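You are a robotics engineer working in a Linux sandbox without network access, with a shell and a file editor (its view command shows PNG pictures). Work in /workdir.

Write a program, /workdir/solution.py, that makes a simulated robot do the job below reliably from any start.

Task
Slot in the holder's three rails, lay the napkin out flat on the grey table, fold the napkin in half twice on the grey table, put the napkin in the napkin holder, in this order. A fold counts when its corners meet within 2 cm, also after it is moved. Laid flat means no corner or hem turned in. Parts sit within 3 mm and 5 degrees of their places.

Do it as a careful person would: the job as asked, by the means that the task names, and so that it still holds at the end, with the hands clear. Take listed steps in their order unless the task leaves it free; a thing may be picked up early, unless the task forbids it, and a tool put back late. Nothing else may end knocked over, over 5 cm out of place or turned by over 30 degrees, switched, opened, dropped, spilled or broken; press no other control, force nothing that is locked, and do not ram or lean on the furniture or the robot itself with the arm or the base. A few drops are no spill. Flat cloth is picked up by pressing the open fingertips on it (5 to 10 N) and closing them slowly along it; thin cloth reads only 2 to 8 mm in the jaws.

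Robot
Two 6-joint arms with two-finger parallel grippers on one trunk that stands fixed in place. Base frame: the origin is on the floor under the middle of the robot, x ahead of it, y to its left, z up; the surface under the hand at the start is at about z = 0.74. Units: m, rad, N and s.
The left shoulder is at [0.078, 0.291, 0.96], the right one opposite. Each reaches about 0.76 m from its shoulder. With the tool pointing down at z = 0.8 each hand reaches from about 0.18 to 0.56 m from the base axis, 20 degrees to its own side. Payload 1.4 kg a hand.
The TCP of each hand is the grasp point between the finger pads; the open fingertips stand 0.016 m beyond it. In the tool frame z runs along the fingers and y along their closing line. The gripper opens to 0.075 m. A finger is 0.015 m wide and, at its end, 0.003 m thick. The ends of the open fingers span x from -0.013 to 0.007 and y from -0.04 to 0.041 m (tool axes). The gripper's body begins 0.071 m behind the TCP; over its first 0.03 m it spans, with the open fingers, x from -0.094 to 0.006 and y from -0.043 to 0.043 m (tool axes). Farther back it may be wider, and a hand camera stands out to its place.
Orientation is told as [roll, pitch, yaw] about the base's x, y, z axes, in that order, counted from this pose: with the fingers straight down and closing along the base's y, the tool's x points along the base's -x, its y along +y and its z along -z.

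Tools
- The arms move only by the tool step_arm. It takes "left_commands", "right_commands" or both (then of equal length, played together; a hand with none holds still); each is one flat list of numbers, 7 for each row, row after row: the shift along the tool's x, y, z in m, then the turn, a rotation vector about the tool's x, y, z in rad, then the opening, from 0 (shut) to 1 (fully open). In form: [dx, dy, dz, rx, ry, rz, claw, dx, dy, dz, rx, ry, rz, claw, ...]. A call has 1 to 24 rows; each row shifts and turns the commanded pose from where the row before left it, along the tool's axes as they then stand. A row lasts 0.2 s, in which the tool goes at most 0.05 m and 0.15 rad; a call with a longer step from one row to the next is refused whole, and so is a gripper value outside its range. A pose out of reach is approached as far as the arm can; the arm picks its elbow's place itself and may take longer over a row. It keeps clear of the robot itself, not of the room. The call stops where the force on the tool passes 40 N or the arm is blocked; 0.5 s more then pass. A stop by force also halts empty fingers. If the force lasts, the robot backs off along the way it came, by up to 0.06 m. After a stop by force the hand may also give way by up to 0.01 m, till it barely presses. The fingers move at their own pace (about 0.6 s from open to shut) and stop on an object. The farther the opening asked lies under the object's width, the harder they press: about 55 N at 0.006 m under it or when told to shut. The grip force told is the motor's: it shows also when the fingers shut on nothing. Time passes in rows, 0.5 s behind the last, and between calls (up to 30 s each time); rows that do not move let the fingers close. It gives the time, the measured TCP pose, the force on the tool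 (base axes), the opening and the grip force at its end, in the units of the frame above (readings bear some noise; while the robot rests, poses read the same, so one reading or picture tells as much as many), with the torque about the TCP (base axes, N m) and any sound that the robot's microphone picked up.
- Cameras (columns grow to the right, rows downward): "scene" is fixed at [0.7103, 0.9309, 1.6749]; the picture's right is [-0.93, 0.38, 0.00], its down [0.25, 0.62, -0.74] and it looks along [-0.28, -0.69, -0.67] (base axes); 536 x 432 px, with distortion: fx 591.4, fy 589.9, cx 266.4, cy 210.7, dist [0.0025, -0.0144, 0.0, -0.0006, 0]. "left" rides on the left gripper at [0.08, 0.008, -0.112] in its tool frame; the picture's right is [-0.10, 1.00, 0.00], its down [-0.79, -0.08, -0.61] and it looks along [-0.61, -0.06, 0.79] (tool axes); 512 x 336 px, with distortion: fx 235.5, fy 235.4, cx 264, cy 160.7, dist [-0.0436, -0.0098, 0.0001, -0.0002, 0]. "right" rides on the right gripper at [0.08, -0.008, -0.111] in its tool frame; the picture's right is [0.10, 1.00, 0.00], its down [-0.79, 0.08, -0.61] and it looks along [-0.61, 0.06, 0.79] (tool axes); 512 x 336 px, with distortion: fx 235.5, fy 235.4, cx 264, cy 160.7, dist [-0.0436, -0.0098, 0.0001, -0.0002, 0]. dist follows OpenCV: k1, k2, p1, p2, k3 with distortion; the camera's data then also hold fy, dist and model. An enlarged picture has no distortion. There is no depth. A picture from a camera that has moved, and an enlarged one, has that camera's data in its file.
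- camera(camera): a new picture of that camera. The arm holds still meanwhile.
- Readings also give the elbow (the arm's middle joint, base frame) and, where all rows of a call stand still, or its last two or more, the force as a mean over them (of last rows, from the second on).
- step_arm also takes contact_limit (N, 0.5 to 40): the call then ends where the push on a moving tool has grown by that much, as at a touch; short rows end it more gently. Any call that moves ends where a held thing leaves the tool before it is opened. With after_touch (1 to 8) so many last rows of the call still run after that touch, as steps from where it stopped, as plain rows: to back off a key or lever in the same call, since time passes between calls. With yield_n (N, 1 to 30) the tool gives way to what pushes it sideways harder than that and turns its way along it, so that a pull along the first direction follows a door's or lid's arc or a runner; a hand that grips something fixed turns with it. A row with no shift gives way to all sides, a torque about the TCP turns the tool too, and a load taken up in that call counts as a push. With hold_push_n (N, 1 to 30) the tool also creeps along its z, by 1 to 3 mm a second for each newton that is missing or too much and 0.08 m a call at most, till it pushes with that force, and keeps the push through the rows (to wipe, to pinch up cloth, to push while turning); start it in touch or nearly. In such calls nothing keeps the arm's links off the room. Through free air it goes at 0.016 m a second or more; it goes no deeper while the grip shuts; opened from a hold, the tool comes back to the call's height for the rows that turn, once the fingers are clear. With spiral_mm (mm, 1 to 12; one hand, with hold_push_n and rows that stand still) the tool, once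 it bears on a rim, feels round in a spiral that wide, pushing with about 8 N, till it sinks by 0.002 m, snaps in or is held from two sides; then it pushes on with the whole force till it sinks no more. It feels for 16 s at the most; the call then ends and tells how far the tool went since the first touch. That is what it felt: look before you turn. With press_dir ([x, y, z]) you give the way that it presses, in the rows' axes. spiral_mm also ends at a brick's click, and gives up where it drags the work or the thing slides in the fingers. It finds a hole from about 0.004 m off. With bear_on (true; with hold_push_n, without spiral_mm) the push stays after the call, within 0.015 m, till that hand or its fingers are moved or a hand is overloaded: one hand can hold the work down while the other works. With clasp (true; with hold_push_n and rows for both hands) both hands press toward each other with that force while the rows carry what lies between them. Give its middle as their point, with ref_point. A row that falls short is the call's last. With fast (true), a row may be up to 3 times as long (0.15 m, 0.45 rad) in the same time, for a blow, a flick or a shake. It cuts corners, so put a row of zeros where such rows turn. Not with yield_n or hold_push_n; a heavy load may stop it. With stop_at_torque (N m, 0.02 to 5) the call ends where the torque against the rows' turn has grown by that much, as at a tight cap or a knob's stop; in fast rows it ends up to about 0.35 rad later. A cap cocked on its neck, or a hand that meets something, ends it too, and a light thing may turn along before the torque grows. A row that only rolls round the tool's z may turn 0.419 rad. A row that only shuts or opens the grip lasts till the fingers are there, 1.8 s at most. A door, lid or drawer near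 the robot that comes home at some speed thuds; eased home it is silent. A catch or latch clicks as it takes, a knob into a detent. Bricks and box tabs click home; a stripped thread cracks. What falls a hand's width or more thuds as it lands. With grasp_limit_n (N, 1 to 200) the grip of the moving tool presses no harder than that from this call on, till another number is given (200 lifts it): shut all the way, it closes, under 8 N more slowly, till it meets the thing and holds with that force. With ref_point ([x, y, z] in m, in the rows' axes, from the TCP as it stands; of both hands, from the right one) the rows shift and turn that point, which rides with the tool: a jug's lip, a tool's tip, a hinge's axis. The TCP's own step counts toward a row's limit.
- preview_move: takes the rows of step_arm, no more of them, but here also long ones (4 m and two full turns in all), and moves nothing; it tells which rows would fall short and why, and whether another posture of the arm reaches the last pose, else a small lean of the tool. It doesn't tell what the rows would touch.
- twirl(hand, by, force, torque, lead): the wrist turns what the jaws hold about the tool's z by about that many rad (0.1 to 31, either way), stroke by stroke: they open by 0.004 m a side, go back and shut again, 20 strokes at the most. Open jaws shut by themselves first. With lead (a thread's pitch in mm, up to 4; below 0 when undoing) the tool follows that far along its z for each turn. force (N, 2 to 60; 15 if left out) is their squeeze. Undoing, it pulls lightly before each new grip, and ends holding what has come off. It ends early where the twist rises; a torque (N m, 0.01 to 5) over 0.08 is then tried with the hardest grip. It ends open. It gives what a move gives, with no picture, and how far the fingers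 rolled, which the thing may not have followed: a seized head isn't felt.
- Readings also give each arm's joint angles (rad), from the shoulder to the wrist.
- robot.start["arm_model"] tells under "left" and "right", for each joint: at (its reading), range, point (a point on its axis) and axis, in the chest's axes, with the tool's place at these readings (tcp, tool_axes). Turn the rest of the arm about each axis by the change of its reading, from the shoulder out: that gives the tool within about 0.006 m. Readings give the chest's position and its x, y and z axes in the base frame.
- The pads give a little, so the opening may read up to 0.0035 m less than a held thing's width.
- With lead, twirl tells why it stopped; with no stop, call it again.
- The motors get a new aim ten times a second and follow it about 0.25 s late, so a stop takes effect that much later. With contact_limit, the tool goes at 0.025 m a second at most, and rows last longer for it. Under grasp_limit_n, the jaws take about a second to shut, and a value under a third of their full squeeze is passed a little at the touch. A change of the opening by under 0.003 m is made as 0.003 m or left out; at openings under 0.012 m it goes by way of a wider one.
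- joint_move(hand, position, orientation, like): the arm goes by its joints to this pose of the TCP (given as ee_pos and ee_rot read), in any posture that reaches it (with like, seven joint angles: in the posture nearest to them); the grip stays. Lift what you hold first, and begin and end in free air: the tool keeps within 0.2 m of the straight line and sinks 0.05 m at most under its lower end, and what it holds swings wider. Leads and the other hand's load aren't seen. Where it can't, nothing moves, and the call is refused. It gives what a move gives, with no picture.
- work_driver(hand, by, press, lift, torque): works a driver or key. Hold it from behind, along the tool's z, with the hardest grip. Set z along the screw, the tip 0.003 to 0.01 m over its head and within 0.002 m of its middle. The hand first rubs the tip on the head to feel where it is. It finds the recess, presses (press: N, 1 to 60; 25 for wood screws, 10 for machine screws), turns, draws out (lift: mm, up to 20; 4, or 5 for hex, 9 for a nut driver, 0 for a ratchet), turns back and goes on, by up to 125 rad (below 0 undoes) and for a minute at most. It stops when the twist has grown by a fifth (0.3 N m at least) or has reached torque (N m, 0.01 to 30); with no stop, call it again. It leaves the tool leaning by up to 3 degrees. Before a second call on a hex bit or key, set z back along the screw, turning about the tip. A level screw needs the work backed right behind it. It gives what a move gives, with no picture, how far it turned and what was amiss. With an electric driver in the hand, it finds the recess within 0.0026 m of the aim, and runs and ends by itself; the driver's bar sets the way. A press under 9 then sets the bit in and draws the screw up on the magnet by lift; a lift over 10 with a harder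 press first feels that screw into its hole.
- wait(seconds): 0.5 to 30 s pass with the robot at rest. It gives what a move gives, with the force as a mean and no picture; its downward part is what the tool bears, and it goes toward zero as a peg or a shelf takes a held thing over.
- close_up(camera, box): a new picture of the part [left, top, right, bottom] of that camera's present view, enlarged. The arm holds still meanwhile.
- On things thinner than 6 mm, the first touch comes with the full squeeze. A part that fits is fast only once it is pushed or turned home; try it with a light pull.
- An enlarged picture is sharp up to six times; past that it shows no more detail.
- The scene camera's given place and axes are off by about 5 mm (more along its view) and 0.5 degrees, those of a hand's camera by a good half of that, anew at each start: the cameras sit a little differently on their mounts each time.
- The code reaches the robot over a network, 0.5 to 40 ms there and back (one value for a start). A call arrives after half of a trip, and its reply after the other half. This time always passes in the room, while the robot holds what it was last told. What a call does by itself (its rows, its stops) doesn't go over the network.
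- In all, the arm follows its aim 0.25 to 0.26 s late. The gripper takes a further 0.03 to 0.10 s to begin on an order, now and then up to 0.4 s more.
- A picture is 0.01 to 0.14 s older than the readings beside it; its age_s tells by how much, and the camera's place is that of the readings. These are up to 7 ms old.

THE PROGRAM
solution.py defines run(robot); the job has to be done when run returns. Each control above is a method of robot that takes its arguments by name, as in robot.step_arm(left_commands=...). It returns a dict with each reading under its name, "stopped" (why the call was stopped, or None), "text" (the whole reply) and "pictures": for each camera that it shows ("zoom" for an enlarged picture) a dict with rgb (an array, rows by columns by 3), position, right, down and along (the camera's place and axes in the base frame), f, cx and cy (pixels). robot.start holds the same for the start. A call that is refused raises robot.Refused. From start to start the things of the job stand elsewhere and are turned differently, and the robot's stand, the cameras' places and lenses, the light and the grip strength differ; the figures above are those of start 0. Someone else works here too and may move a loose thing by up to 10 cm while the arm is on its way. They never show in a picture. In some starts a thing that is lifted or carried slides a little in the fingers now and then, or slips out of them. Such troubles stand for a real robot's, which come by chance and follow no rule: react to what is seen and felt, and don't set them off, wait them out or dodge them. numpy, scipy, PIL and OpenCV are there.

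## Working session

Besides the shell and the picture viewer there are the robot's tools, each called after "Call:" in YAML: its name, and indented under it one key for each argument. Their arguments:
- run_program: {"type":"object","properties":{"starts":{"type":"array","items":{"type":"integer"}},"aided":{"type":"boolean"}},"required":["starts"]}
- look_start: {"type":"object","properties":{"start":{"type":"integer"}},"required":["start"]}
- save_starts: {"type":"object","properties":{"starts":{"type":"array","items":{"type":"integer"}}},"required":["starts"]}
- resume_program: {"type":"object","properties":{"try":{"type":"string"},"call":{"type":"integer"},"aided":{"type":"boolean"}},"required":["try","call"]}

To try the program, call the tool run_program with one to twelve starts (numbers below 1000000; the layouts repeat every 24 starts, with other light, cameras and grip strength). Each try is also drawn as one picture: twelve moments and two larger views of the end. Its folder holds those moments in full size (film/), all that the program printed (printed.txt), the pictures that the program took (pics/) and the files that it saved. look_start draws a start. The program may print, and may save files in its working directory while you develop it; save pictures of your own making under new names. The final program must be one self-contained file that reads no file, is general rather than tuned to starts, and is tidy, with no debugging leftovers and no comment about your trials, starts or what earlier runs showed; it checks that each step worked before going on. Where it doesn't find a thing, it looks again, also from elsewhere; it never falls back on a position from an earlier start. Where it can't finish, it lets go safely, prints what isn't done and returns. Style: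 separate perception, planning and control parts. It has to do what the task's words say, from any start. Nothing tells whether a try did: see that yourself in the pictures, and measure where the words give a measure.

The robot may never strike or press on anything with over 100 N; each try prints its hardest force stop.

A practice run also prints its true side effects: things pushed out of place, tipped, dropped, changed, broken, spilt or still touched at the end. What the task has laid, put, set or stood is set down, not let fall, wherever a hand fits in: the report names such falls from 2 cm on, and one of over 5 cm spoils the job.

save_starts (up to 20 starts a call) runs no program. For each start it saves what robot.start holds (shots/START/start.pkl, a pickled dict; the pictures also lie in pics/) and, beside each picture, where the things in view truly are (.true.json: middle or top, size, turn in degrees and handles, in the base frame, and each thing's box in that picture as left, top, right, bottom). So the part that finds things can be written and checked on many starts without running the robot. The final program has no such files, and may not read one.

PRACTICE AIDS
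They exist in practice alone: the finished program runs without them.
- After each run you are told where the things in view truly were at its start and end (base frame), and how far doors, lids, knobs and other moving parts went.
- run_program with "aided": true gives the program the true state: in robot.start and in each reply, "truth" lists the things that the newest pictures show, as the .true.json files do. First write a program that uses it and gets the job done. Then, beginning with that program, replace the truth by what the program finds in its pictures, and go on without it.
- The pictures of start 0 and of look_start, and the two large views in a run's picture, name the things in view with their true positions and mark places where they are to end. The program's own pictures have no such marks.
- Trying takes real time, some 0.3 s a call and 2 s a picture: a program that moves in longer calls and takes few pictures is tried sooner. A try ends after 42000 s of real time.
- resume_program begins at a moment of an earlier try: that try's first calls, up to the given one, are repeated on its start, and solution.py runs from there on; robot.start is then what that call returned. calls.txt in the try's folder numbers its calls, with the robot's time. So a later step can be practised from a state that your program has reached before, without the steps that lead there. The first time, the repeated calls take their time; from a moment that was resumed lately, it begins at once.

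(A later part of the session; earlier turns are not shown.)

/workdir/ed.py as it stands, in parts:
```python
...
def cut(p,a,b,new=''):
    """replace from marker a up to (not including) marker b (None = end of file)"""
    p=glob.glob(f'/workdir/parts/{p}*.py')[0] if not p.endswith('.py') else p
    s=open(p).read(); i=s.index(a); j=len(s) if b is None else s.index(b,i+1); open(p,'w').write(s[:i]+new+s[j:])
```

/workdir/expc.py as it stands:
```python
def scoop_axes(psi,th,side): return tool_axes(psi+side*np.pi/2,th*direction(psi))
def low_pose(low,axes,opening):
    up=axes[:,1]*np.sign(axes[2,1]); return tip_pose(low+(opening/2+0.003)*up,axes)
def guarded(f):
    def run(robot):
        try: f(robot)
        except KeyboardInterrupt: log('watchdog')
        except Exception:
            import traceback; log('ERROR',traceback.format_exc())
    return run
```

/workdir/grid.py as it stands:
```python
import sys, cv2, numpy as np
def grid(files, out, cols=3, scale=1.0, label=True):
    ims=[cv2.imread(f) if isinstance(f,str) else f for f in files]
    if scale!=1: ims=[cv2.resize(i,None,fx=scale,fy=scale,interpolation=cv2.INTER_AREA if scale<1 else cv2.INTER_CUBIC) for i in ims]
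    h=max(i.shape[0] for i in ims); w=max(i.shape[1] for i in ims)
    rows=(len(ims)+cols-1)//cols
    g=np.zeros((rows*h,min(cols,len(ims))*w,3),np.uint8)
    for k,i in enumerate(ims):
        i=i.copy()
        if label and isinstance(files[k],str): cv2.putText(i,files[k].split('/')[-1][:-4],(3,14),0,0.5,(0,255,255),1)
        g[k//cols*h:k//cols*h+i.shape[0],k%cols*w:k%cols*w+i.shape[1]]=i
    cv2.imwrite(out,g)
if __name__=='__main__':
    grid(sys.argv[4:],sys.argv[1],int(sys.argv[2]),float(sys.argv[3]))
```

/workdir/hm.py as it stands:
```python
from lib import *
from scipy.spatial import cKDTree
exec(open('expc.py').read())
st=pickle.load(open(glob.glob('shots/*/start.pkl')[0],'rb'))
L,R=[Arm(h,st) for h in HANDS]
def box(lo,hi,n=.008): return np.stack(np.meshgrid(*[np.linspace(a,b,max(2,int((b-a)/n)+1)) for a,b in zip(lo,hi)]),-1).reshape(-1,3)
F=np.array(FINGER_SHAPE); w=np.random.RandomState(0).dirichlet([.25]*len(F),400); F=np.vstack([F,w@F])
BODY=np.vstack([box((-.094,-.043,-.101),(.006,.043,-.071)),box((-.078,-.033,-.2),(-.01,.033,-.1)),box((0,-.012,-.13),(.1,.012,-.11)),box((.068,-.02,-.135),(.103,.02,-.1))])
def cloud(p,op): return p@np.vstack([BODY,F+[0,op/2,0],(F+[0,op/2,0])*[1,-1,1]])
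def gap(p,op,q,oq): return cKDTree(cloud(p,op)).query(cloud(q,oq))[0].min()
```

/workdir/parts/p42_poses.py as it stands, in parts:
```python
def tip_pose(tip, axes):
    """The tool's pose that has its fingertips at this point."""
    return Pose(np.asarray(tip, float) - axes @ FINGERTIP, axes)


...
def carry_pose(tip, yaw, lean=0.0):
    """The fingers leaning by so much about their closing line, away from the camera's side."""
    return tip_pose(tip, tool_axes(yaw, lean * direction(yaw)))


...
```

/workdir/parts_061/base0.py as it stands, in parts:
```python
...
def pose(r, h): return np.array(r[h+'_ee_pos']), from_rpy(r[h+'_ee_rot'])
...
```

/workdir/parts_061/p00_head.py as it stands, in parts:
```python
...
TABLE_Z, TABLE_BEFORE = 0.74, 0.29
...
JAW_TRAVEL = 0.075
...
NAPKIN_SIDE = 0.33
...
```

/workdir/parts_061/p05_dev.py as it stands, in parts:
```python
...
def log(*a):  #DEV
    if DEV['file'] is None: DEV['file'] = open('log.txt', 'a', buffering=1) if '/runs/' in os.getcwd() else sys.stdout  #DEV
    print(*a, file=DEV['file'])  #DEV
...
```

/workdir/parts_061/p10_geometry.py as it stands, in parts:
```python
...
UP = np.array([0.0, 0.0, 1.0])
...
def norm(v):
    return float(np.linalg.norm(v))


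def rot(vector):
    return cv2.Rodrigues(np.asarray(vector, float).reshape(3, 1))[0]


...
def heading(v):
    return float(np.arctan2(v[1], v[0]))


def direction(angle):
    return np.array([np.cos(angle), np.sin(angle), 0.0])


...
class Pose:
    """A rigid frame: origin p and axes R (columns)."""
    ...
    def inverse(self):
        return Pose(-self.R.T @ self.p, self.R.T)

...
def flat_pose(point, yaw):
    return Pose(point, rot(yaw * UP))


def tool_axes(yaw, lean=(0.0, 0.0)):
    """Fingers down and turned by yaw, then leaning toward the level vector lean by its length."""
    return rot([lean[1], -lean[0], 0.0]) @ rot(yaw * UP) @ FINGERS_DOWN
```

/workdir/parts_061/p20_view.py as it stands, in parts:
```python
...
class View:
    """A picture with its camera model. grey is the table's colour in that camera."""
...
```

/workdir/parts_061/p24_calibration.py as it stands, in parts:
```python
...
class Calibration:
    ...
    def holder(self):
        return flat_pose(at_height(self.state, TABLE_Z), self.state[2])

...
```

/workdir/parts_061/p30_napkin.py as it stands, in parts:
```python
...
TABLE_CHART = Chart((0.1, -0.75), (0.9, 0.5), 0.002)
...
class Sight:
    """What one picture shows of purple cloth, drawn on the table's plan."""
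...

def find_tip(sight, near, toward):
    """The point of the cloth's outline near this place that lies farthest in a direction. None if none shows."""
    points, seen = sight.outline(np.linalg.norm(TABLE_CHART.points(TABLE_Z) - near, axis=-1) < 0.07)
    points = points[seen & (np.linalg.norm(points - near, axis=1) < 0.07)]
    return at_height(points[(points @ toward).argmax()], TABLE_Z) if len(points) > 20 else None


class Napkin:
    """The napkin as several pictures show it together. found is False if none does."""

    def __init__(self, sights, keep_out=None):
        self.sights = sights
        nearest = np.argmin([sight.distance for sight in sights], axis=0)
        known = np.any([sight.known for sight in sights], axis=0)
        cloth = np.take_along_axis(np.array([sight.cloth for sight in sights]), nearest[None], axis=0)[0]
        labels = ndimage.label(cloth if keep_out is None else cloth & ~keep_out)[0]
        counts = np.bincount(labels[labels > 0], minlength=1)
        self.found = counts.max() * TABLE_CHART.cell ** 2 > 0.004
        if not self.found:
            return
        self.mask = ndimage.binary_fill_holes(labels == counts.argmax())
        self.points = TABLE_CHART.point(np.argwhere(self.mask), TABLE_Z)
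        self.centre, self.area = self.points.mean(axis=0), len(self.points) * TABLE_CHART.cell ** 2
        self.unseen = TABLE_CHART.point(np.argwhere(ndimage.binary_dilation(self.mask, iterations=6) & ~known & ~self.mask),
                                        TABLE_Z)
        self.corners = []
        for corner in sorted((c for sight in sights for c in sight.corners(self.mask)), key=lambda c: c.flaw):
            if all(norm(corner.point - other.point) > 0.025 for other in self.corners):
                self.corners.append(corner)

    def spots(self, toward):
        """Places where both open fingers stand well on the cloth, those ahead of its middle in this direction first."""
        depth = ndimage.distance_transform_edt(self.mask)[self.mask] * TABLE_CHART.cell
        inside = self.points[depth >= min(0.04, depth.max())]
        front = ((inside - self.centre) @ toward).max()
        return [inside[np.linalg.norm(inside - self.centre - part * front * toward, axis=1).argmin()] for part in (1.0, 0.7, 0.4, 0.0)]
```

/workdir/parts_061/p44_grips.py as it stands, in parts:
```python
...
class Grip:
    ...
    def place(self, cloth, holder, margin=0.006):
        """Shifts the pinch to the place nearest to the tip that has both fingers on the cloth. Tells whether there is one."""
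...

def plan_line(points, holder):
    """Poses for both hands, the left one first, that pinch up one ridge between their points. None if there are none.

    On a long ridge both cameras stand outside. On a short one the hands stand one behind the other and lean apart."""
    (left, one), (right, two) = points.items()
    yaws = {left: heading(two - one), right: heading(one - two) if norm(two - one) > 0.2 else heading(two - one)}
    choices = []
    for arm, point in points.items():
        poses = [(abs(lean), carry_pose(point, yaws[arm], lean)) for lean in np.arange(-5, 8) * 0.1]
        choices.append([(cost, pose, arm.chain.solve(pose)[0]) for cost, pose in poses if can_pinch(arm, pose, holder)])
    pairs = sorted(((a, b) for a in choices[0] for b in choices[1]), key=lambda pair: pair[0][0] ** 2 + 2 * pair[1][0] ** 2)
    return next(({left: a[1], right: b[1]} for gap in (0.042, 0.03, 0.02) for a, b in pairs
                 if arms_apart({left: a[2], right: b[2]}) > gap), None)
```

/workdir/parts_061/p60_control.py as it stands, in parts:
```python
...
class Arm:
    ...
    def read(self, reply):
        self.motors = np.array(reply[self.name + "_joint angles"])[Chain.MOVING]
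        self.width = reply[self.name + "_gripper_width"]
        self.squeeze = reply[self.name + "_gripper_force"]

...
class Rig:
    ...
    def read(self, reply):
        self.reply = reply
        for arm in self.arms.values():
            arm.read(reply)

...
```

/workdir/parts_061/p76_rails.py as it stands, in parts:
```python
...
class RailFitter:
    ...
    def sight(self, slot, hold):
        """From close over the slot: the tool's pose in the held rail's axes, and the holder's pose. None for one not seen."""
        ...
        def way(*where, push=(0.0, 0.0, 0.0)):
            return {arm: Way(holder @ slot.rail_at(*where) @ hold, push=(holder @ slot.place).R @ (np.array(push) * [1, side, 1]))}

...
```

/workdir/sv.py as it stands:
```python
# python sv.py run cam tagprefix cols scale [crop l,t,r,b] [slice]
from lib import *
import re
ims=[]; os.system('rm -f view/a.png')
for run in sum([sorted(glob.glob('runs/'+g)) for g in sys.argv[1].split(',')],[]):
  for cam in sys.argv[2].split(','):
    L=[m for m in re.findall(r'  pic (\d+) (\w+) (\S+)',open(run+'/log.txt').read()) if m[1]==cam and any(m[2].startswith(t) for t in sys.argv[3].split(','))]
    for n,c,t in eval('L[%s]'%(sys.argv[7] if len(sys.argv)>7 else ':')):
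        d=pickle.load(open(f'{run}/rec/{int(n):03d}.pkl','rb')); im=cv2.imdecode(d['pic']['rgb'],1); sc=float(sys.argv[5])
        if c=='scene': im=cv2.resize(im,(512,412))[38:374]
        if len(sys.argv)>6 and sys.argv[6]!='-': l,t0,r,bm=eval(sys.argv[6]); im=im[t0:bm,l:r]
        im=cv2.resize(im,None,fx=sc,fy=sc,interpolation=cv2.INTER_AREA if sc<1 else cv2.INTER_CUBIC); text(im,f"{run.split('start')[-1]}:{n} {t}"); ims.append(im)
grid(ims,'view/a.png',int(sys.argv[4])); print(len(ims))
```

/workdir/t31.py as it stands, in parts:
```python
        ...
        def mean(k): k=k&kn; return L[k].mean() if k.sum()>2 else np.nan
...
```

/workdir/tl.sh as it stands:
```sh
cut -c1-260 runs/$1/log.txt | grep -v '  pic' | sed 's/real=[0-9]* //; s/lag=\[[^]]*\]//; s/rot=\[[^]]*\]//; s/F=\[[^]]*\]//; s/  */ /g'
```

```bash
cd /workdir && sh tl.sh 072_start114 | grep -v '^ t=' | tail -62; python sv.py '072*' scene pinched,top,mid,land,open,out,done 4 0.9
```

```text
 cal chi 0.0 err [0. 0. 0.]
 cal chi 0.0 err [0. 0. 0.]
NAPKIN pre open 0.99 top 0.748 [[267, 48, 741], [256, -288, 741], [590, -295, 741], [601, 30, 742]] sides [334. 336. 334. 325.]
corner left [2.4362 1.0388 1. ] 1.5325841052697602 0.4999999999999999
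corner right [-1.0827 -1.5406 1. ] 1.1521269875016857 0.09999999999999945
 slips {'left': np.float64(-1.2), 'right': np.float64(0.7)}
 pressed left [-1.1 -1.3 -1.4] tilt -0.8
 pressed right [-0.5 -0.5 -1.4] tilt 0.3
 widths {'left': 0.002, 'right': 0.002} 0.052
NAPKIN pinched open 0.94 top 0.768 [[281, 56, 741], [263, -281, 741], [590, -264, 752], [590, 1, 750]] sides [314. 337. 328. 265.]
w pinched 0.002 0.002 [[583, -1, 755], [568, -264, 752]]
NAPKIN top open 0.13 top 1.088 [[590, 33, 782], [648, -295, 787], [620, -229, 1079], [629, -6, 1077]] sides [300. 333. 301. 223.]
w top 0.002 0.002 [[627, 5, 1082], [626, -253, 1073]]
NAPKIN land open 0.84 top 0.774 [[578, 18, 742], [548, -317, 741], [296, -234, 760], [293, -2, 753]] sides [286. 336. 266. 232.]
w land 0.002 0.002 [[292, 3, 757], [288, -255, 753]]
NAPKIN open open 0.86 top 0.778 [[574, 17, 742], [549, -318, 741], [301, -248, 768], [304, 1, 748]] sides [271. 336. 259. 250.]
w open 0.0119 0.0119 [[289, 6, 754], [286, -258, 750]]
NAPKIN out open 0.89 top 0.776 [[556, 16, 742], [558, -320, 741], [266, -305, 776], [284, -11, 743]] sides [273. 336. 294. 296.]
w out 0.0119 0.0119 [[254, 54, 759], [252, -304, 760]]
NAPKIN done open 0.89 top 0.785 [[549, 17, 742], [560, -320, 741], [253, -311, 785], [278, -18, 743]] sides [273. 337. 310. 297.]
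w done 0.0119 0.0119 [[287, 420, 941], [288, -420, 939]]
CHECKPOINT relaid call 275
NAPKIN pre open 0.89 top 0.785 [[549, 17, 742], [560, -320, 741], [253, -311, 785], [278, -18, 743]] sides [273. 337. 310. 297.]
corner left [ 4.0647 -0.1696 1. ] 1.4715817801199862 0.3000000000000001
corner right [-3.3327 -2.8889 1. ] 1.0849539802103887 0.0
 slips {'left': np.float64(-1.4), 'right': np.float64(1.3)}
 pressed left [-0.2 -0.4 -1.2] tilt -0.7
 pressed right [ 0.5 0.3 -1.4] tilt 0.5
 widths {'left': 0.0, 'right': 0.0017} 0.052
NAPKIN pinched open 0.86 top 0.761 [[559, 1, 741], [552, -286, 759], [304, -330, 750], [292, -11, 743]] sides [267. 288. 252. 319.]
w pinched 0.0 0.0017 [[536, -16, 754], [538, -288, 748]]
NAPKIN mid open 0.67 top 0.844 [[570, -33, 741], [393, -258, 844], [294, -332, 751], [300, -13, 743]] sides [271. 304. 155. 319.]
w mid 0.0 0.0017 [[386, 14, 825], [392, -264, 826]]
NAPKIN land open 0.61 top 0.77 [[554, -77, 741], [328, -258, 770], [284, -331, 750], [300, -13, 743]] sides [262. 291. 88. 318.]
w land 0.0 0.0017 [[318, 15, 753], [320, -264, 754]]
NAPKIN open open 0.61 top 0.765 [[554, -77, 741], [320, -250, 765], [284, -331, 751], [300, -13, 743]] sides [262. 292. 90. 319.]
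w open 0.0119 0.0119 [[317, 14, 756], [318, -264, 754]]
NAPKIN out open 0.62 top 0.764 [[554, -76, 741], [336, -311, 744], [284, -331, 750], [300, -13, 743]] sides [262. 321. 56. 318.]
w out 0.0119 0.0119 [[284, 59, 761], [285, -309, 759]]
NAPKIN done open 0.62 top 0.764 [[554, -76, 741], [336, -311, 744], [284, -331, 750], [300, -13, 743]] sides [262. 321. 56. 318.]
w done 0.0119 0.0119 [[288, 420, 941], [289, -420, 937]]
FOLD1 xy gaps [ 56. 262. 300. 318. 321. 371.]
CHECKPOINT half call 316
14
```

View /workdir/view/a.png

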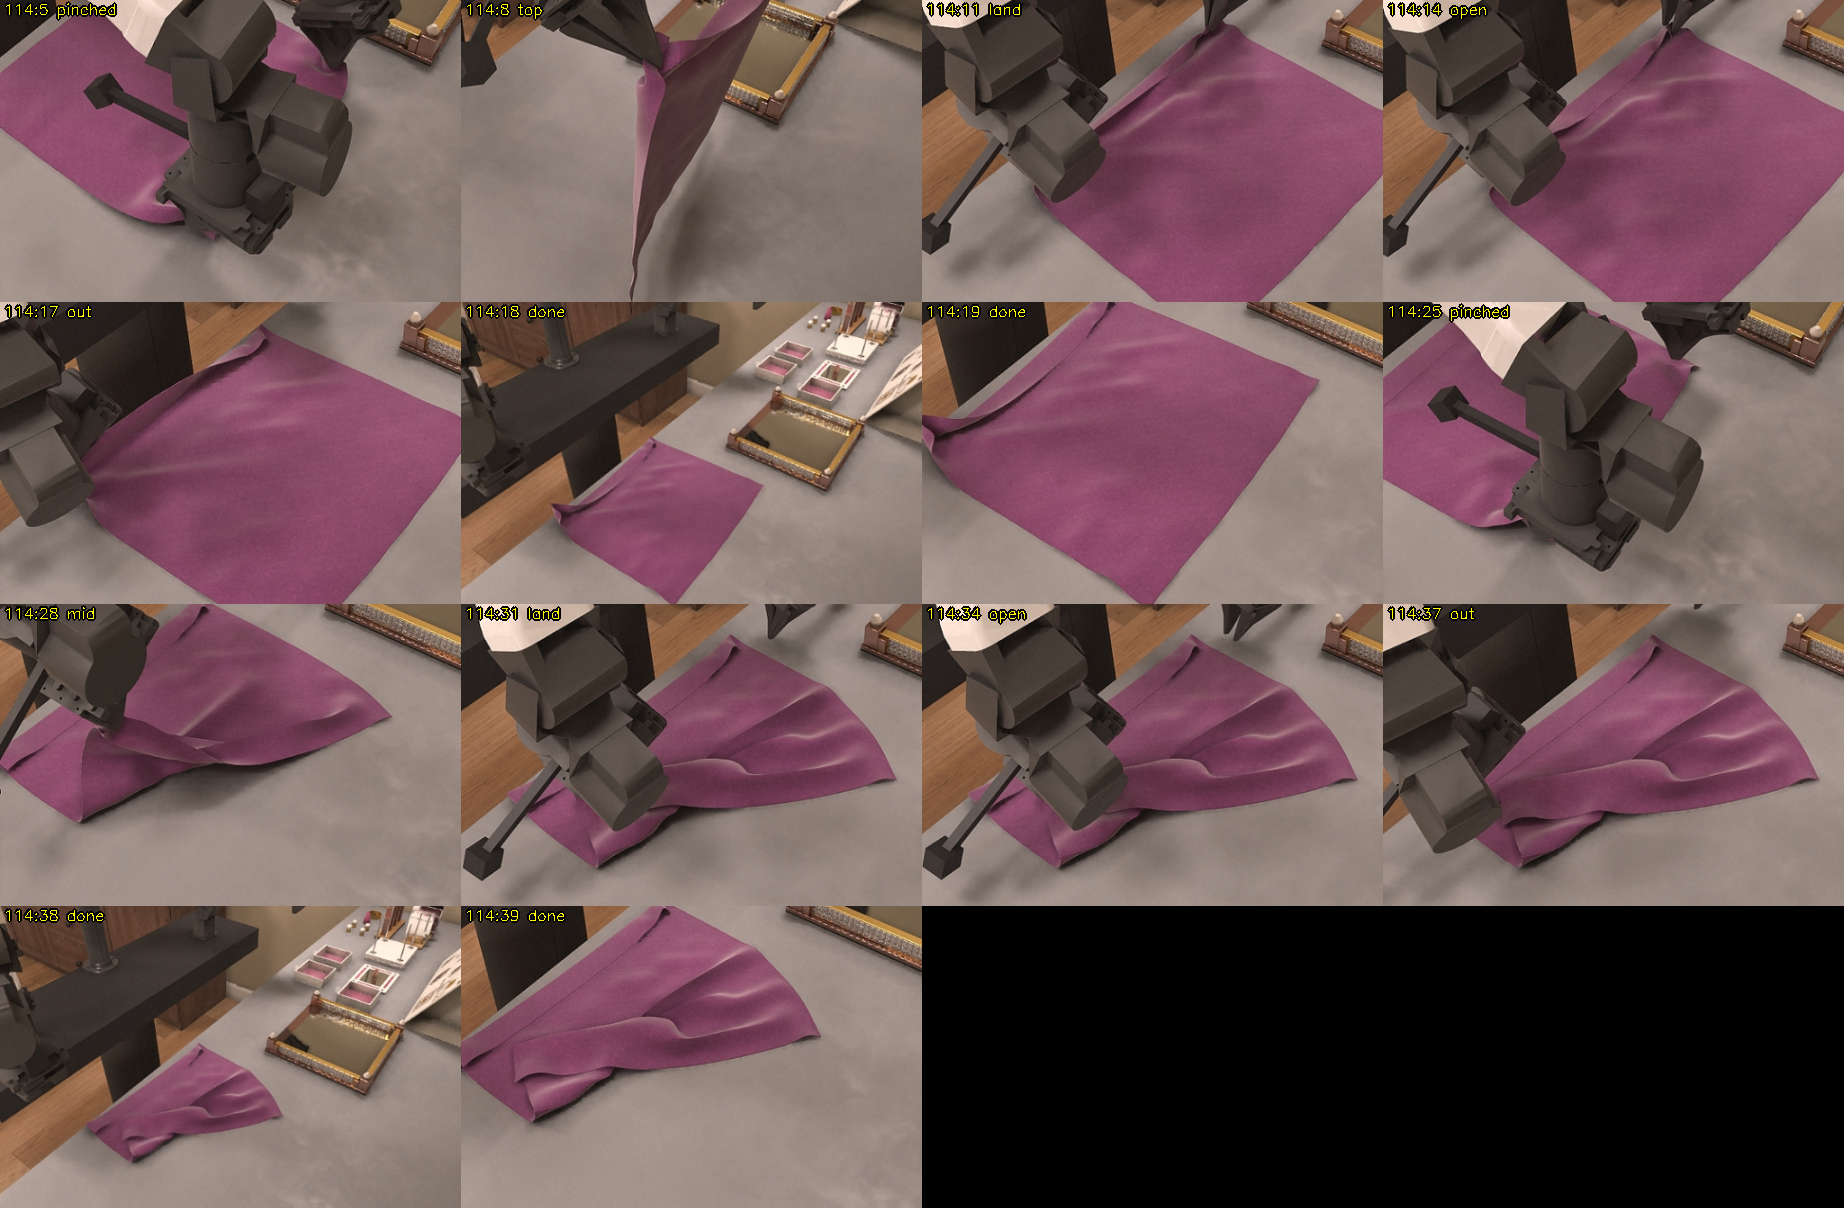

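```bash
cd /workdir; python sv.py '071*' left,right ready,aside,shut,top,mid,land 4 0.9
```

```text
12
```

View /workdir/view/a.png

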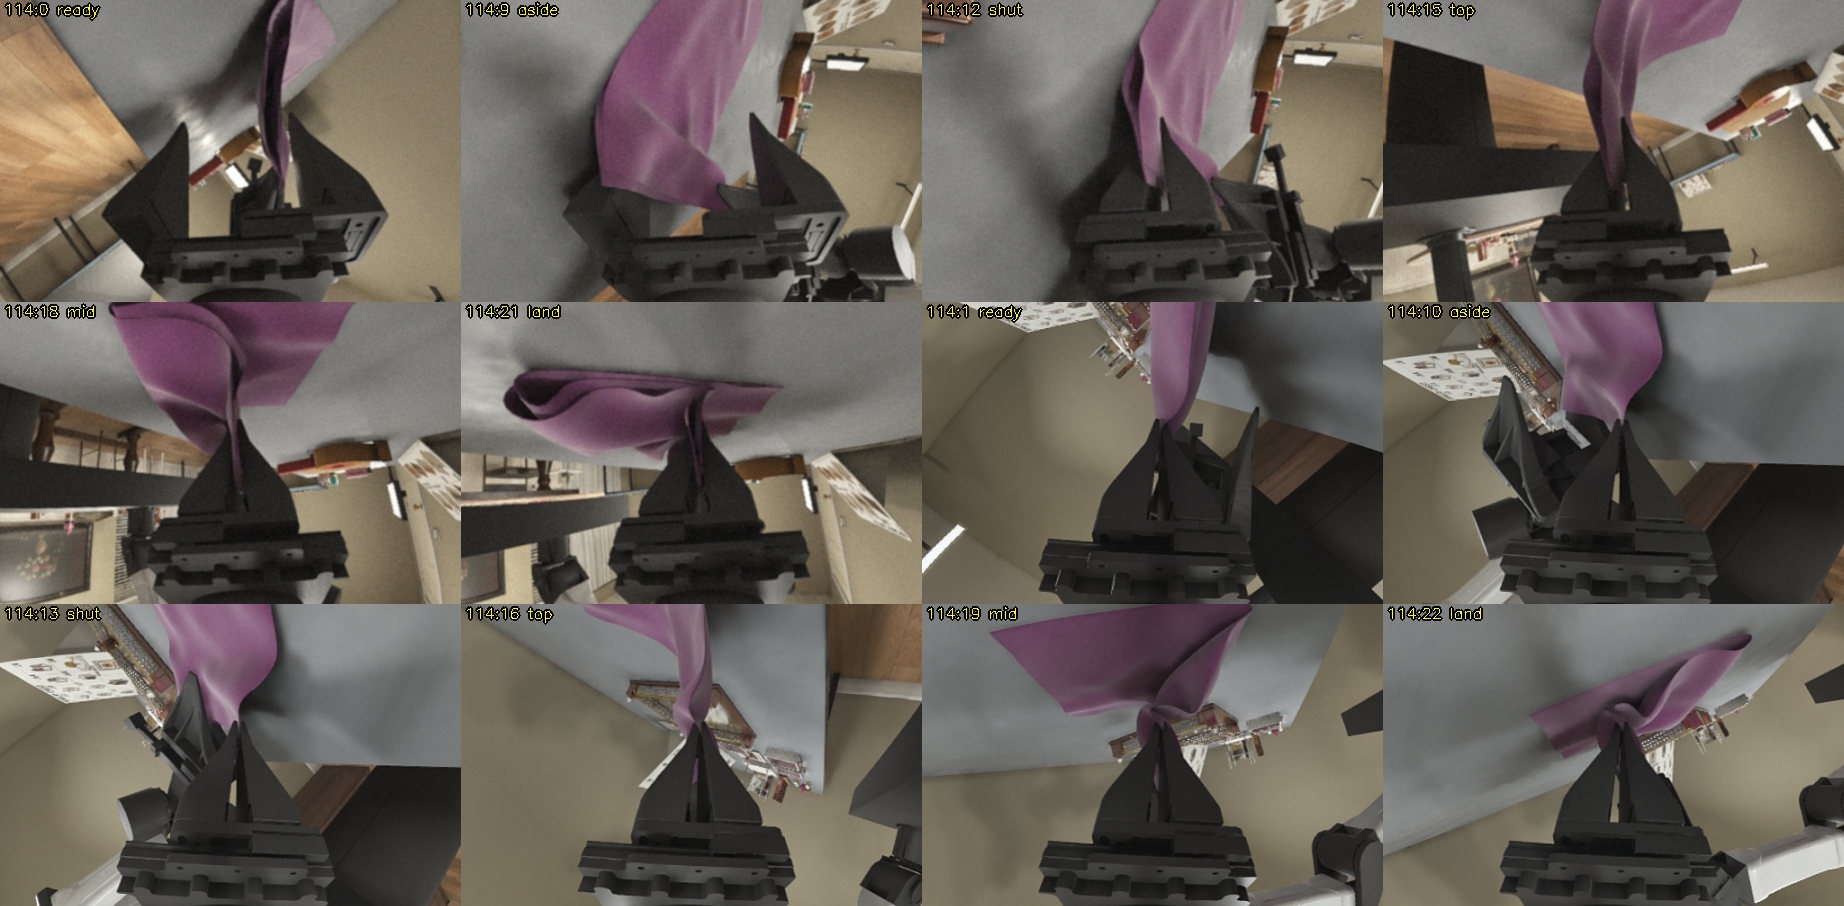

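```bash
cd /workdir && cat > t48.py <<'E'
import glob,re,numpy as np,sys
def cs(l): return np.array(eval(re.search(r'(\[\[.*\]\])',l).group(1))).astype(float)
for f in sorted(sum([glob.glob('runs/%s*/log.txt'%g) for g in sys.argv[1:]],[])):
    L=open(f).read().splitlines()
    for i,l in enumerate(L):
        if l.startswith('FOLD1'):
            j=max(k for k in range(i) if L[k].startswith('FOLD {'))
            P=eval(re.sub(r'np.float64','',L[j][5:])); flat=[x for x in L[:j] if x.startswith('NAPKIN')]
            if not flat: continue
            c0=cs(flat[-1]); c1=cs([x for x in L[j:i] if 'NAPKIN z-pinched' in x][-1]); c2=cs([x for x in L[j:i] if 'NAPKIN z-lifted' in x][-1]); c3=cs([x for x in L[j:i] if x.startswith('NAPKIN')][-1])
            pl,pr=np.array(P['left'][:3])*1000,np.array(P['right'][:3])*1000; e=(pl-pr)/np.linalg.norm(pl-pr); n=np.array([e[1],-e[0],0]); out=''
            for p,lean in ((pl,P['left'][4]),(pr,P['right'][4])):
                k=np.argsort(np.linalg.norm(c0-p,axis=1))[:2]; k=k[np.argsort(c0[k]@n)]
                out+=' | ln%.1f len %3.0f aim %3.0f drawn %3.0f %3.0f hangz %3.0f %3.0f gap %3.0f'%(lean,(c0[k[1]]-c0[k[0]])@n,(p-c0[k].mean(0))@n,*((c1[k]-c0[k])@n),*(c2[k,2]-740),np.linalg.norm(c3[k[0]]-c3[k[1]]))
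            print(f.split('/')[1][:3],f.split('/')[1][9:],flat[-1].split()[3],out)
E
python t48.py 039 044 050 061 064
```

```text
039 92 0.99  | ln0.0 len 332 aim   2 drawn  19 -19 hangz  21  29 gap   4 | ln0.0 len 329 aim  -5 drawn  19 -19 hangz  28  37 gap  13
044 1038 0.98  | ln0.0 len 336 aim   2 drawn  21 -22 hangz  25  39 gap  34 | ln0.0 len 330 aim  -6 drawn  17 -19 hangz  22  25 gap   7
044 79 1.0  | ln0.0 len 332 aim  -1 drawn  11 -23 hangz  14  21 gap   3 | ln0.0 len 332 aim -11 drawn  32 -12 hangz  32  33 gap   8
050 100 0.98  | ln0.0 len 322 aim  -4 drawn  23  -8 hangz  11  24 gap  14 | ln0.0 len 333 aim -13 drawn  41 -25 hangz  28  19 gap  27
050 100 0.96  | ln0.0 len 324 aim  -5 drawn  20 -23 hangz  13  35 gap  23 | ln0.0 len 324 aim -11 drawn  17 -21 hangz  12  24 gap  68
050 101 0.98  | ln0.0 len 329 aim   2 drawn  19 -17 hangz   8  21 gap   5 | ln0.0 len 329 aim   1 drawn  16 -19 hangz  11  25 gap   5
050 104 0.96  | ln0.0 len 325 aim   5 drawn  17 -18 hangz  23  32 gap   5 | ln0.0 len 333 aim   6 drawn  17 -20 hangz  10  23 gap   3
050 105 0.97  | ln0.0 len 334 aim   5 drawn  18 -21 hangz   8  18 gap   4 | ln0.0 len 318 aim  -5 drawn  15 -18 hangz  16  19 gap   7
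050 110 0.96  | ln0.0 len 324 aim  -1 drawn  21 -13 hangz   9  20 gap  15 | ln0.0 len 319 aim   9 drawn  26 -15 hangz  26  21 gap  28
061 114 0.99  | ln0.0 len 334 aim  -4 drawn  15 -22 hangz  25  35 gap   6 | ln0.0 len 334 aim  -0 drawn  18 -24 hangz  21  34 gap   2
061 116 0.98  | ln0.0 len 328 aim  -2 drawn  21 -19 hangz  18  26 gap   5 | ln0.0 len 331 aim  -6 drawn  18 -21 hangz  19  33 gap   5
061 117 0.99  | ln0.0 len 330 aim  10 drawn  18 -21 hangz   1   1 gap 119 | ln0.0 len 333 aim  -8 drawn  22 -21 hangz  35  45 gap  26
061 118 0.99  | ln0.0 len 322 aim  12 drawn  25 -15 hangz  16   1 gap  14 | ln0.0 len 334 aim   3 drawn  17 -23 hangz  17  33 gap   7
061 122 0.96  | ln0.0 len 329 aim  -9 drawn  33 -45 hangz  19  41 gap  25 | ln0.0 len 334 aim -12 drawn  11 -28 hangz  19  30 gap  13
061 123 0.97  | ln0.0 len 321 aim  -6 drawn  52 -29 hangz  44  51 gap   3 | ln0.0 len 324 aim -13 drawn  13 -16 hangz  24  36 gap   5
064 114 0.99  | ln0.2 len 334 aim  -3 drawn  43 -19 hangz  50  33 gap  24 | ln0.3 len 334 aim  -3 drawn  19 -22 hangz  26  37 gap  16
```

```bash
cd /workdir && cp -r parts parts_072 && sed -n 1,60p parts/p20_view.py && sed -n 98,104p parts/p20_view.py && cat ed.py build.py mock2.py | head -90
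```

```text
# =============================================================================
# Perception: pictures and colours
# =============================================================================

class View:
    """A picture with its camera model. grey is the table's colour in that camera."""

    def __init__(self, picture, grey=None):
        self.rgb = picture["rgb"]
        axes = np.array([picture["right"], picture["down"], picture["along"]], float).T
        self.pose = Pose(picture["position"], Rotation.from_matrix(axes).as_matrix())
        self.focal = np.array([picture["f"], picture.get("fy", picture["f"])], float)
        self.centre = np.array([picture["cx"], picture["cy"]], float)
        self.dist = np.array(picture.get("dist", np.zeros(5)), float)
        self.size = np.array(self.rgb.shape[1::-1])
        level = max(np.percentile(self.rgb[..., 1], 75), 1.0) if grey is None else np.exp(grey[2])
        logs = np.log(cv2.GaussianBlur(self.rgb.astype(np.float32), (0, 0), 0.6 if level > 80 else 0.9) + np.float32(0.05 * level))
        red, blue = logs[..., 0] - logs[..., 1], logs[..., 2] - logs[..., 1]
        self.light = logs[..., 1]
        self.grey = self.table_colour(red, blue) if grey is None else grey
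        self.red, self.blue = red - np.float32(self.grey[0]), blue - np.float32(self.grey[1])
        self.light = self.light - np.float32(self.grey[2])
        self.fingers = np.zeros(self.light.shape, bool)

    def mark_fingers(self, tool, width):
        """Marks what the gripper that carries the camera hides."""
        parts = [[[0.018, y, z] for y in np.linspace(-0.052, 0.052, 5) for z in (-0.067, -0.1)]]
        parts += [[[x, side * (width / 2 + y), z] for x, y, z in FINGER_SHAPE] for side in (-1, 1)]
        parts = [parts[0], parts[1] + parts[2]] if width < 0.02 else parts
        mask = np.zeros(self.light.shape, np.uint8)
        for part in parts:
            cv2.fillConvexPoly(mask, cv2.convexHull(self.project(tool @ part).astype(np.int32)), 1)
        margin = 2 * int(0.022 * self.focal[0]) + 1
        self.fingers = cv2.dilate(mask, cv2.getStructuringElement(cv2.MORPH_ELLIPSE, (margin, margin))) > 0

    def mark_balls(self, balls):
        """Marks what balls, rows of x, y, z and radius, may hide."""
        mask = self.fingers.astype(np.uint8)
        for centre, radius in zip(balls[:, :3], balls[:, 3] + 0.018):
            depth = (centre - self.pose.p) @ self.pose.R[:, 2]
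            if depth > 0.5 * norm(centre - self.pose.p):
                cv2.circle(mask, tuple(int(v) for v in self.project(centre)), int(self.focal[0] * radius / depth), 1, -1)
        self.fingers = mask > 0

    def table_colour(self, red, blue):
        """The commonest colour where the table in front of the robot must lie."""
        x, y = np.meshgrid(np.linspace(0.28, 0.72, 45), np.linspace(-0.55, 0.55, 110))
        pixels = self.project(np.c_[x.ravel(), y.ravel(), np.full(x.size, TABLE_Z)])
        u, v = np.round(pixels[self.shows(pixels)]).astype(int).T
        colours = np.c_[red[v, u], blue[v, u], self.light[v, u]]
        bright = np.percentile(self.light, 75)
        colours = colours[(np.abs(colours[:, :2]).max(axis=1) < 0.25) & (colours[:, 2] > bright - 0.5)
                          & (self.rgb[v, u].max(axis=1) < 245)]
        if len(colours) < 20:
            return np.array([0.0, 0.0, bright])
        trials = colours[::max(1, len(colours) // 150)]
        near = np.abs(trials[:, None, :2] - colours[None, :, :2]).max(axis=2) < 0.02
        return np.median(colours[near[near.sum(axis=1).argmax()]], axis=0)
        return values.reshape(pixels.shape[:-1])

    @property
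    def purple(self):
        return np.minimum(self.red, self.blue * 1.3)

    @property
import glob
def sub(p,a,b,n=1):
    p=glob.glob(f'/workdir/parts/{p}*.py')[0] if not p.endswith('.py') else p
    s=open(p).read(); assert s.count(a)>=1,(p,a); assert n==0 or s.count(a)==n,(p,a,s.count(a)); open(p,'w').write(s.replace(a,b))
def cut(p,a,b,new=''):
    """replace from marker a up to (not including) marker b (None = end of file)"""
    p=glob.glob(f'/workdir/parts/{p}*.py')[0] if not p.endswith('.py') else p
    s=open(p).read(); i=s.index(a); j=len(s) if b is None else s.index(b,i+1); open(p,'w').write(s[:i]+new+s[j:])
import sys,glob,re
src=''.join(open(f).read() for f in sorted(glob.glob('/workdir/parts/p[0-9]*.py')))
if len(sys.argv)>1 and sys.argv[1]!='final':
    for a in sys.argv[1:]: src+='\n'+open(a).read()
else:
    src=''.join(l for l in src.splitlines(True) if not l.rstrip().endswith('#DEV'))
open('/workdir/solution.py','w').write(src); compile(src,'solution.py','exec'); print(len(src.splitlines()),'lines')
from mock import *
for H in ((.54,.255),(.49,.105),(.44,.155),(.54,.155)):
    m,b=bench(0,H); sp=Spreader(b); m.poly=rect(flat_pose(sp.middle,0),SPREAD); b.rest(b.arms); print('=====',H)
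    sp.hands.stretch=lambda *a:.305
    def st(t): print('##',t,round(m.t),'gap %.3f stand %.3f'%(m.mingap,m.minstand)); m.mingap=m.minstand=1
    for k in range(4):
        n=b.survey(sp.middle); sp.try_once(n,Grip.WIDE,False); st(k)
    sheet=sp.lay_flat(); f=Folder(b); lay=f.lay; halves=[HALVED[::-1],QUARTERED,QUARTERED]
    def lay2(arms,crease,*a,**k): st('pre'); lay(arms,crease,*a,**k); st('lay'); m.poly=rect(crease@Pose([.082,0,0]),halves.pop(0))
    sl=f.hands.slide
    def slide(spots,motion): r=sl(spots,motion); m.poly=motion@m.poly if r else m.poly; return r
    f.hands.slide=slide; f.lay=lay2; q=f.fold_twice(sheet); print(f.put_in_holder(q)); stand_clear(b)
```

```bash
cd /workdir && python - <<'E'
from ed import *
cut('p30','def find_tip(','class Napkin:')
cut('p44','\n\ndef plan_line(',None)
open('parts/p34_hems.py','w').write('''

def corner_in_jaws(view, frame, expected):
    """The corner of the cloth that lies in the jaws, in a frame whose x runs into the cloth. None if none shows near there.

    The camera looks along the hem, so the corner is taken to lie at the expected y."""
    cloth = cv2.morphologyEx((view.purple > 0.14).astype(np.uint8), cv2.MORPH_OPEN, np.ones((3, 3), np.uint8))
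    labels = ndimage.label(cloth)[0]
    counts = np.bincount(labels[labels > 0], minlength=1)
    if counts.max() < 1000:
        return None
    eye, rays = frame.inverse() @ view.pose.p, view.rays(np.argwhere(labels == counts.argmax())[:, ::-1]) @ frame.R
    rays = rays[rays[:, 1] < -0.4 * np.linalg.norm(rays, axis=1)]
    points = eye + rays * (expected[1] - eye[1]) / rays[:, 1:2]
    points = points[np.abs(points[:, 2] - expected[2]) < 0.03]
    corner = points[points[:, 0].argmin()] if len(points) else None
    return corner if corner is not None and abs(corner[0] - expected[0]) < 0.03 else None


def far_corner(sight, frame, expected, side, beyond):
    """The corner of the lower layers, in a frame whose x points at their hem and whose y times side at their edge.

    Only cloth that lies at more than beyond along x counts. None if the corner does not show near the expected place."""
    local = (frame.inverse() @ TABLE_CHART.points(sight.z) - expected) * [1, side, 1]
    rim = sight.cloth & ndimage.binary_dilation(sight.known & ~sight.cloth)
    x, y, _ = local[rim & (local[..., 0] > beyond - expected[0]) & (np.abs(local[..., :2]) < (0.05, 0.09)).all(axis=-1)].T
    if len(x) < 15:
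        return None
    tip = (x + y).argmax()
    hem, edge = x[(np.abs(y - y[tip] + 0.025) < 0.018) & (x > x[tip] - 0.015)], y[(np.abs(x - x[tip] + 0.02) < 0.015) & (y > y[tip] - 0.012)]
    if len(hem) < 5 or len(edge) < 3:
        return None
    return expected + np.array([np.median(hem) + 0.001, side * (np.median(edge) + 0.001), 0.0])
''')
open('parts/p45_folds.py','w').write('''

# =============================================================================
# Planning: the folds
# =============================================================================

HALF_SIDE = NAPKIN_SIDE / 2
AHEAD, LEFT = direction(0.0), direction(np.pi / 2)


def half_place(holder):
    """Where the halved napkin is to lie for both hands to reach its near end: x runs along it, y from its crease to its hems."""
    corner = [0.373, min(holder.p[1] - np.interp(holder.p[0], (0.45, 0.49), (0.2, 0.165)), 0.02), TABLE_Z]
    return flat_pose(corner, -0.6) @ Pose([HALF_SIDE, -HALF_SIDE / 2, 0.0])


class HemPoses:
    """The hands' poses for the second fold, in the frame of the halved napkin's near open corner.

    The right hand pinches the end of the crease and lifts it. The left one straddles the hem where that hangs steeply,
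    runs along it to the corner and takes both layers by their faces. Together they turn the hem over like a page."""

    PIN = np.array([0.027, 0.032 - HALF_SIDE, 0.0])
    SWEEP, SWEEP_OPENING = direction(np.pi / 2 - 0.4), 0.052
    ENTRY, GRIP = PIN + [0.005, 0.015, 0.022], np.array([0.03, -0.045, 0.009])

    @classmethod
    def sweeping(cls):
        return carry_pose(cls.PIN - cls.SWEEP_OPENING / 2 * cls.SWEEP, heading(cls.SWEEP) + np.pi / 2)

    @classmethod
    def lifting(cls, height, along, room):
        """The right hand with the crease, so high and so far along the hem; room, from 0 to 1, turns it out of the other's way."""
        turn = rot(0.28 * room * UP) @ rot(0.33 * room * LEFT) @ rot((0.8 + 0.4 * room) * AHEAD)
        return tip_pose(cls.PIN + [0.0, along, height], turn @ cls.sweeping().R)

    @staticmethod
    def scooping(lower_tip, swerve, roll, opening=JAW_TRAVEL):
        """The left hand pointing into the cloth, one finger over the other; roll takes the upper one toward the corner."""
        axes = tool_axes(-swerve - np.pi / 2 + roll, 1.04 * direction(-swerve))
        return tip_pose(lower_tip + (opening / 2 + 0.002) * np.sign(axes[2, 1]) * axes[:, 1], axes)

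    @staticmethod
    def turning(arm, tip, tilt):
        """A hand that holds the hem upright, leaning in from its side; tilt points the fingers ahead."""
        lean = 0.6 if arm.side > 0 else -0.75
        return tip_pose(tip, rot(-tilt * LEFT) @ tool_axes(-arm.side * np.pi / 2, -lean * LEFT))
''')
E
cat lib.py | head -40; cat > t49.py <<'E'
from hm import *
al=-.6; A=np.array([.3793,.0177,.74]); F=flat_pose(A,al); FR=flat_pose([.3723,.0213,.74],al)
a0=scoop_axes(al-.15,1.04,-1); print(np.abs(rot(-.89*a0[:,2])@a0-(F@HemPoses.scooping(np.zeros(3),.15,.89)).R).max())
def load(run,n):
    d=pickle.load(open(f'runs/{run}/rec/{n:03d}.pkl','rb')); p=dict(d['pic']); p['rgb']=cv2.imdecode(p['rgb'],1)[...,::-1]; v=View(p,d['grey']); v.pose=Pose(*d['cal']); v.fingers=np.unpackbits(d['fingers']).reshape(v.light.shape)>0; return v
print(corner_in_jaws(load('071_start114',9),F,np.array([-.008,0,.037])))
print('top',corner_in_jaws(load('071_start114',15),F@Pose([0,0,0],rot(np.pi/2*LEFT)),np.array([-.175,0,-.02])))
for n,f,e,s,b in ((18,F,[.2,0,0],1,.14),(21,F,[.2,0,0],1,.183),(19,FR,[.2,-.165,0],-1,.14),(22,FR,[.2,-.165,0],-1,.183)):
    print(n,far_corner(Sight(load('071_start114',n),.743),f,np.array(e),s,b))
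E
python t49.py
```

```text
import glob,pickle,json,sys,time,os
src=''.join(open(f).read() for f in sorted(glob.glob('/workdir/parts/p[0-9]*.py')))
exec(compile(src,'all_parts','exec'))
from grid import grid
np.set_printoptions(precision=4, suppress=True, linewidth=170)
def big(v,s=1): return cv2.resize(v.rgb[...,::-1].copy(),None,fx=s,fy=s,interpolation=cv2.INTER_CUBIC)
def dots(im,P,col,s=1,r=1):
    for p in np.reshape(P,(-1,2)): cv2.circle(im,tuple((((p+.5)*s-.5)*16).astype(int)),int(r*16),col,-1,cv2.LINE_AA,4)
def text(im,t,y=14): cv2.putText(im,t,(3,y),0,0.5,(0,0,0),3); cv2.putText(im,t,(3,y),0,0.5,(0,255,255),1)
def load(f):
    d=pickle.load(open(f,'rb')); d['pic']['rgb']=cv2.imdecode(d['pic']['rgb'],1)[...,::-1].copy(); d['view']=View(d['pic'],d['grey']); d['file']=f
    d['pose']={h:Pose(d['r'][h+'_ee_pos'],Rotation.from_euler('xyz',d['r'][h+'_ee_rot']).as_matrix()@FINGERS_DOWN) for h in HANDS}
    if 'cal' in d: d['view'].pose=Pose(*d['cal']); d['pose']={h:Pose(*d['tools'][h]) for h in HANDS}
    if d['cam']!='scene': d['view'].mark_fingers(d['pose'][d['cam']],d['r'][d['cam']+'_gripper_width'])
    if 'fingers' in d: d['view'].fingers=np.unpackbits(d['fingers']).reshape(d['view'].light.shape)>0
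    return d
def recs(run): return [load(f) for f in sorted(glob.glob(f'/workdir/runs/{run}/rec/*.pkl'))]
def shot(k):
    return pickle.load(open(f'/workdir/shots/{k}/start.pkl','rb')), json.load(open(f'/workdir/shots/{k}/pics/000_scene.true.json'))['things']
2.220446049250313e-16
[-0.015   0.      0.0428]
top [-0.1809  0.     -0.0192]
18 None
21 [ 0.2291 -0.0125  0.    ]
19 [ 0.2153 -0.168   0.    ]
22 [ 0.2143 -0.1791  0.    ]
```

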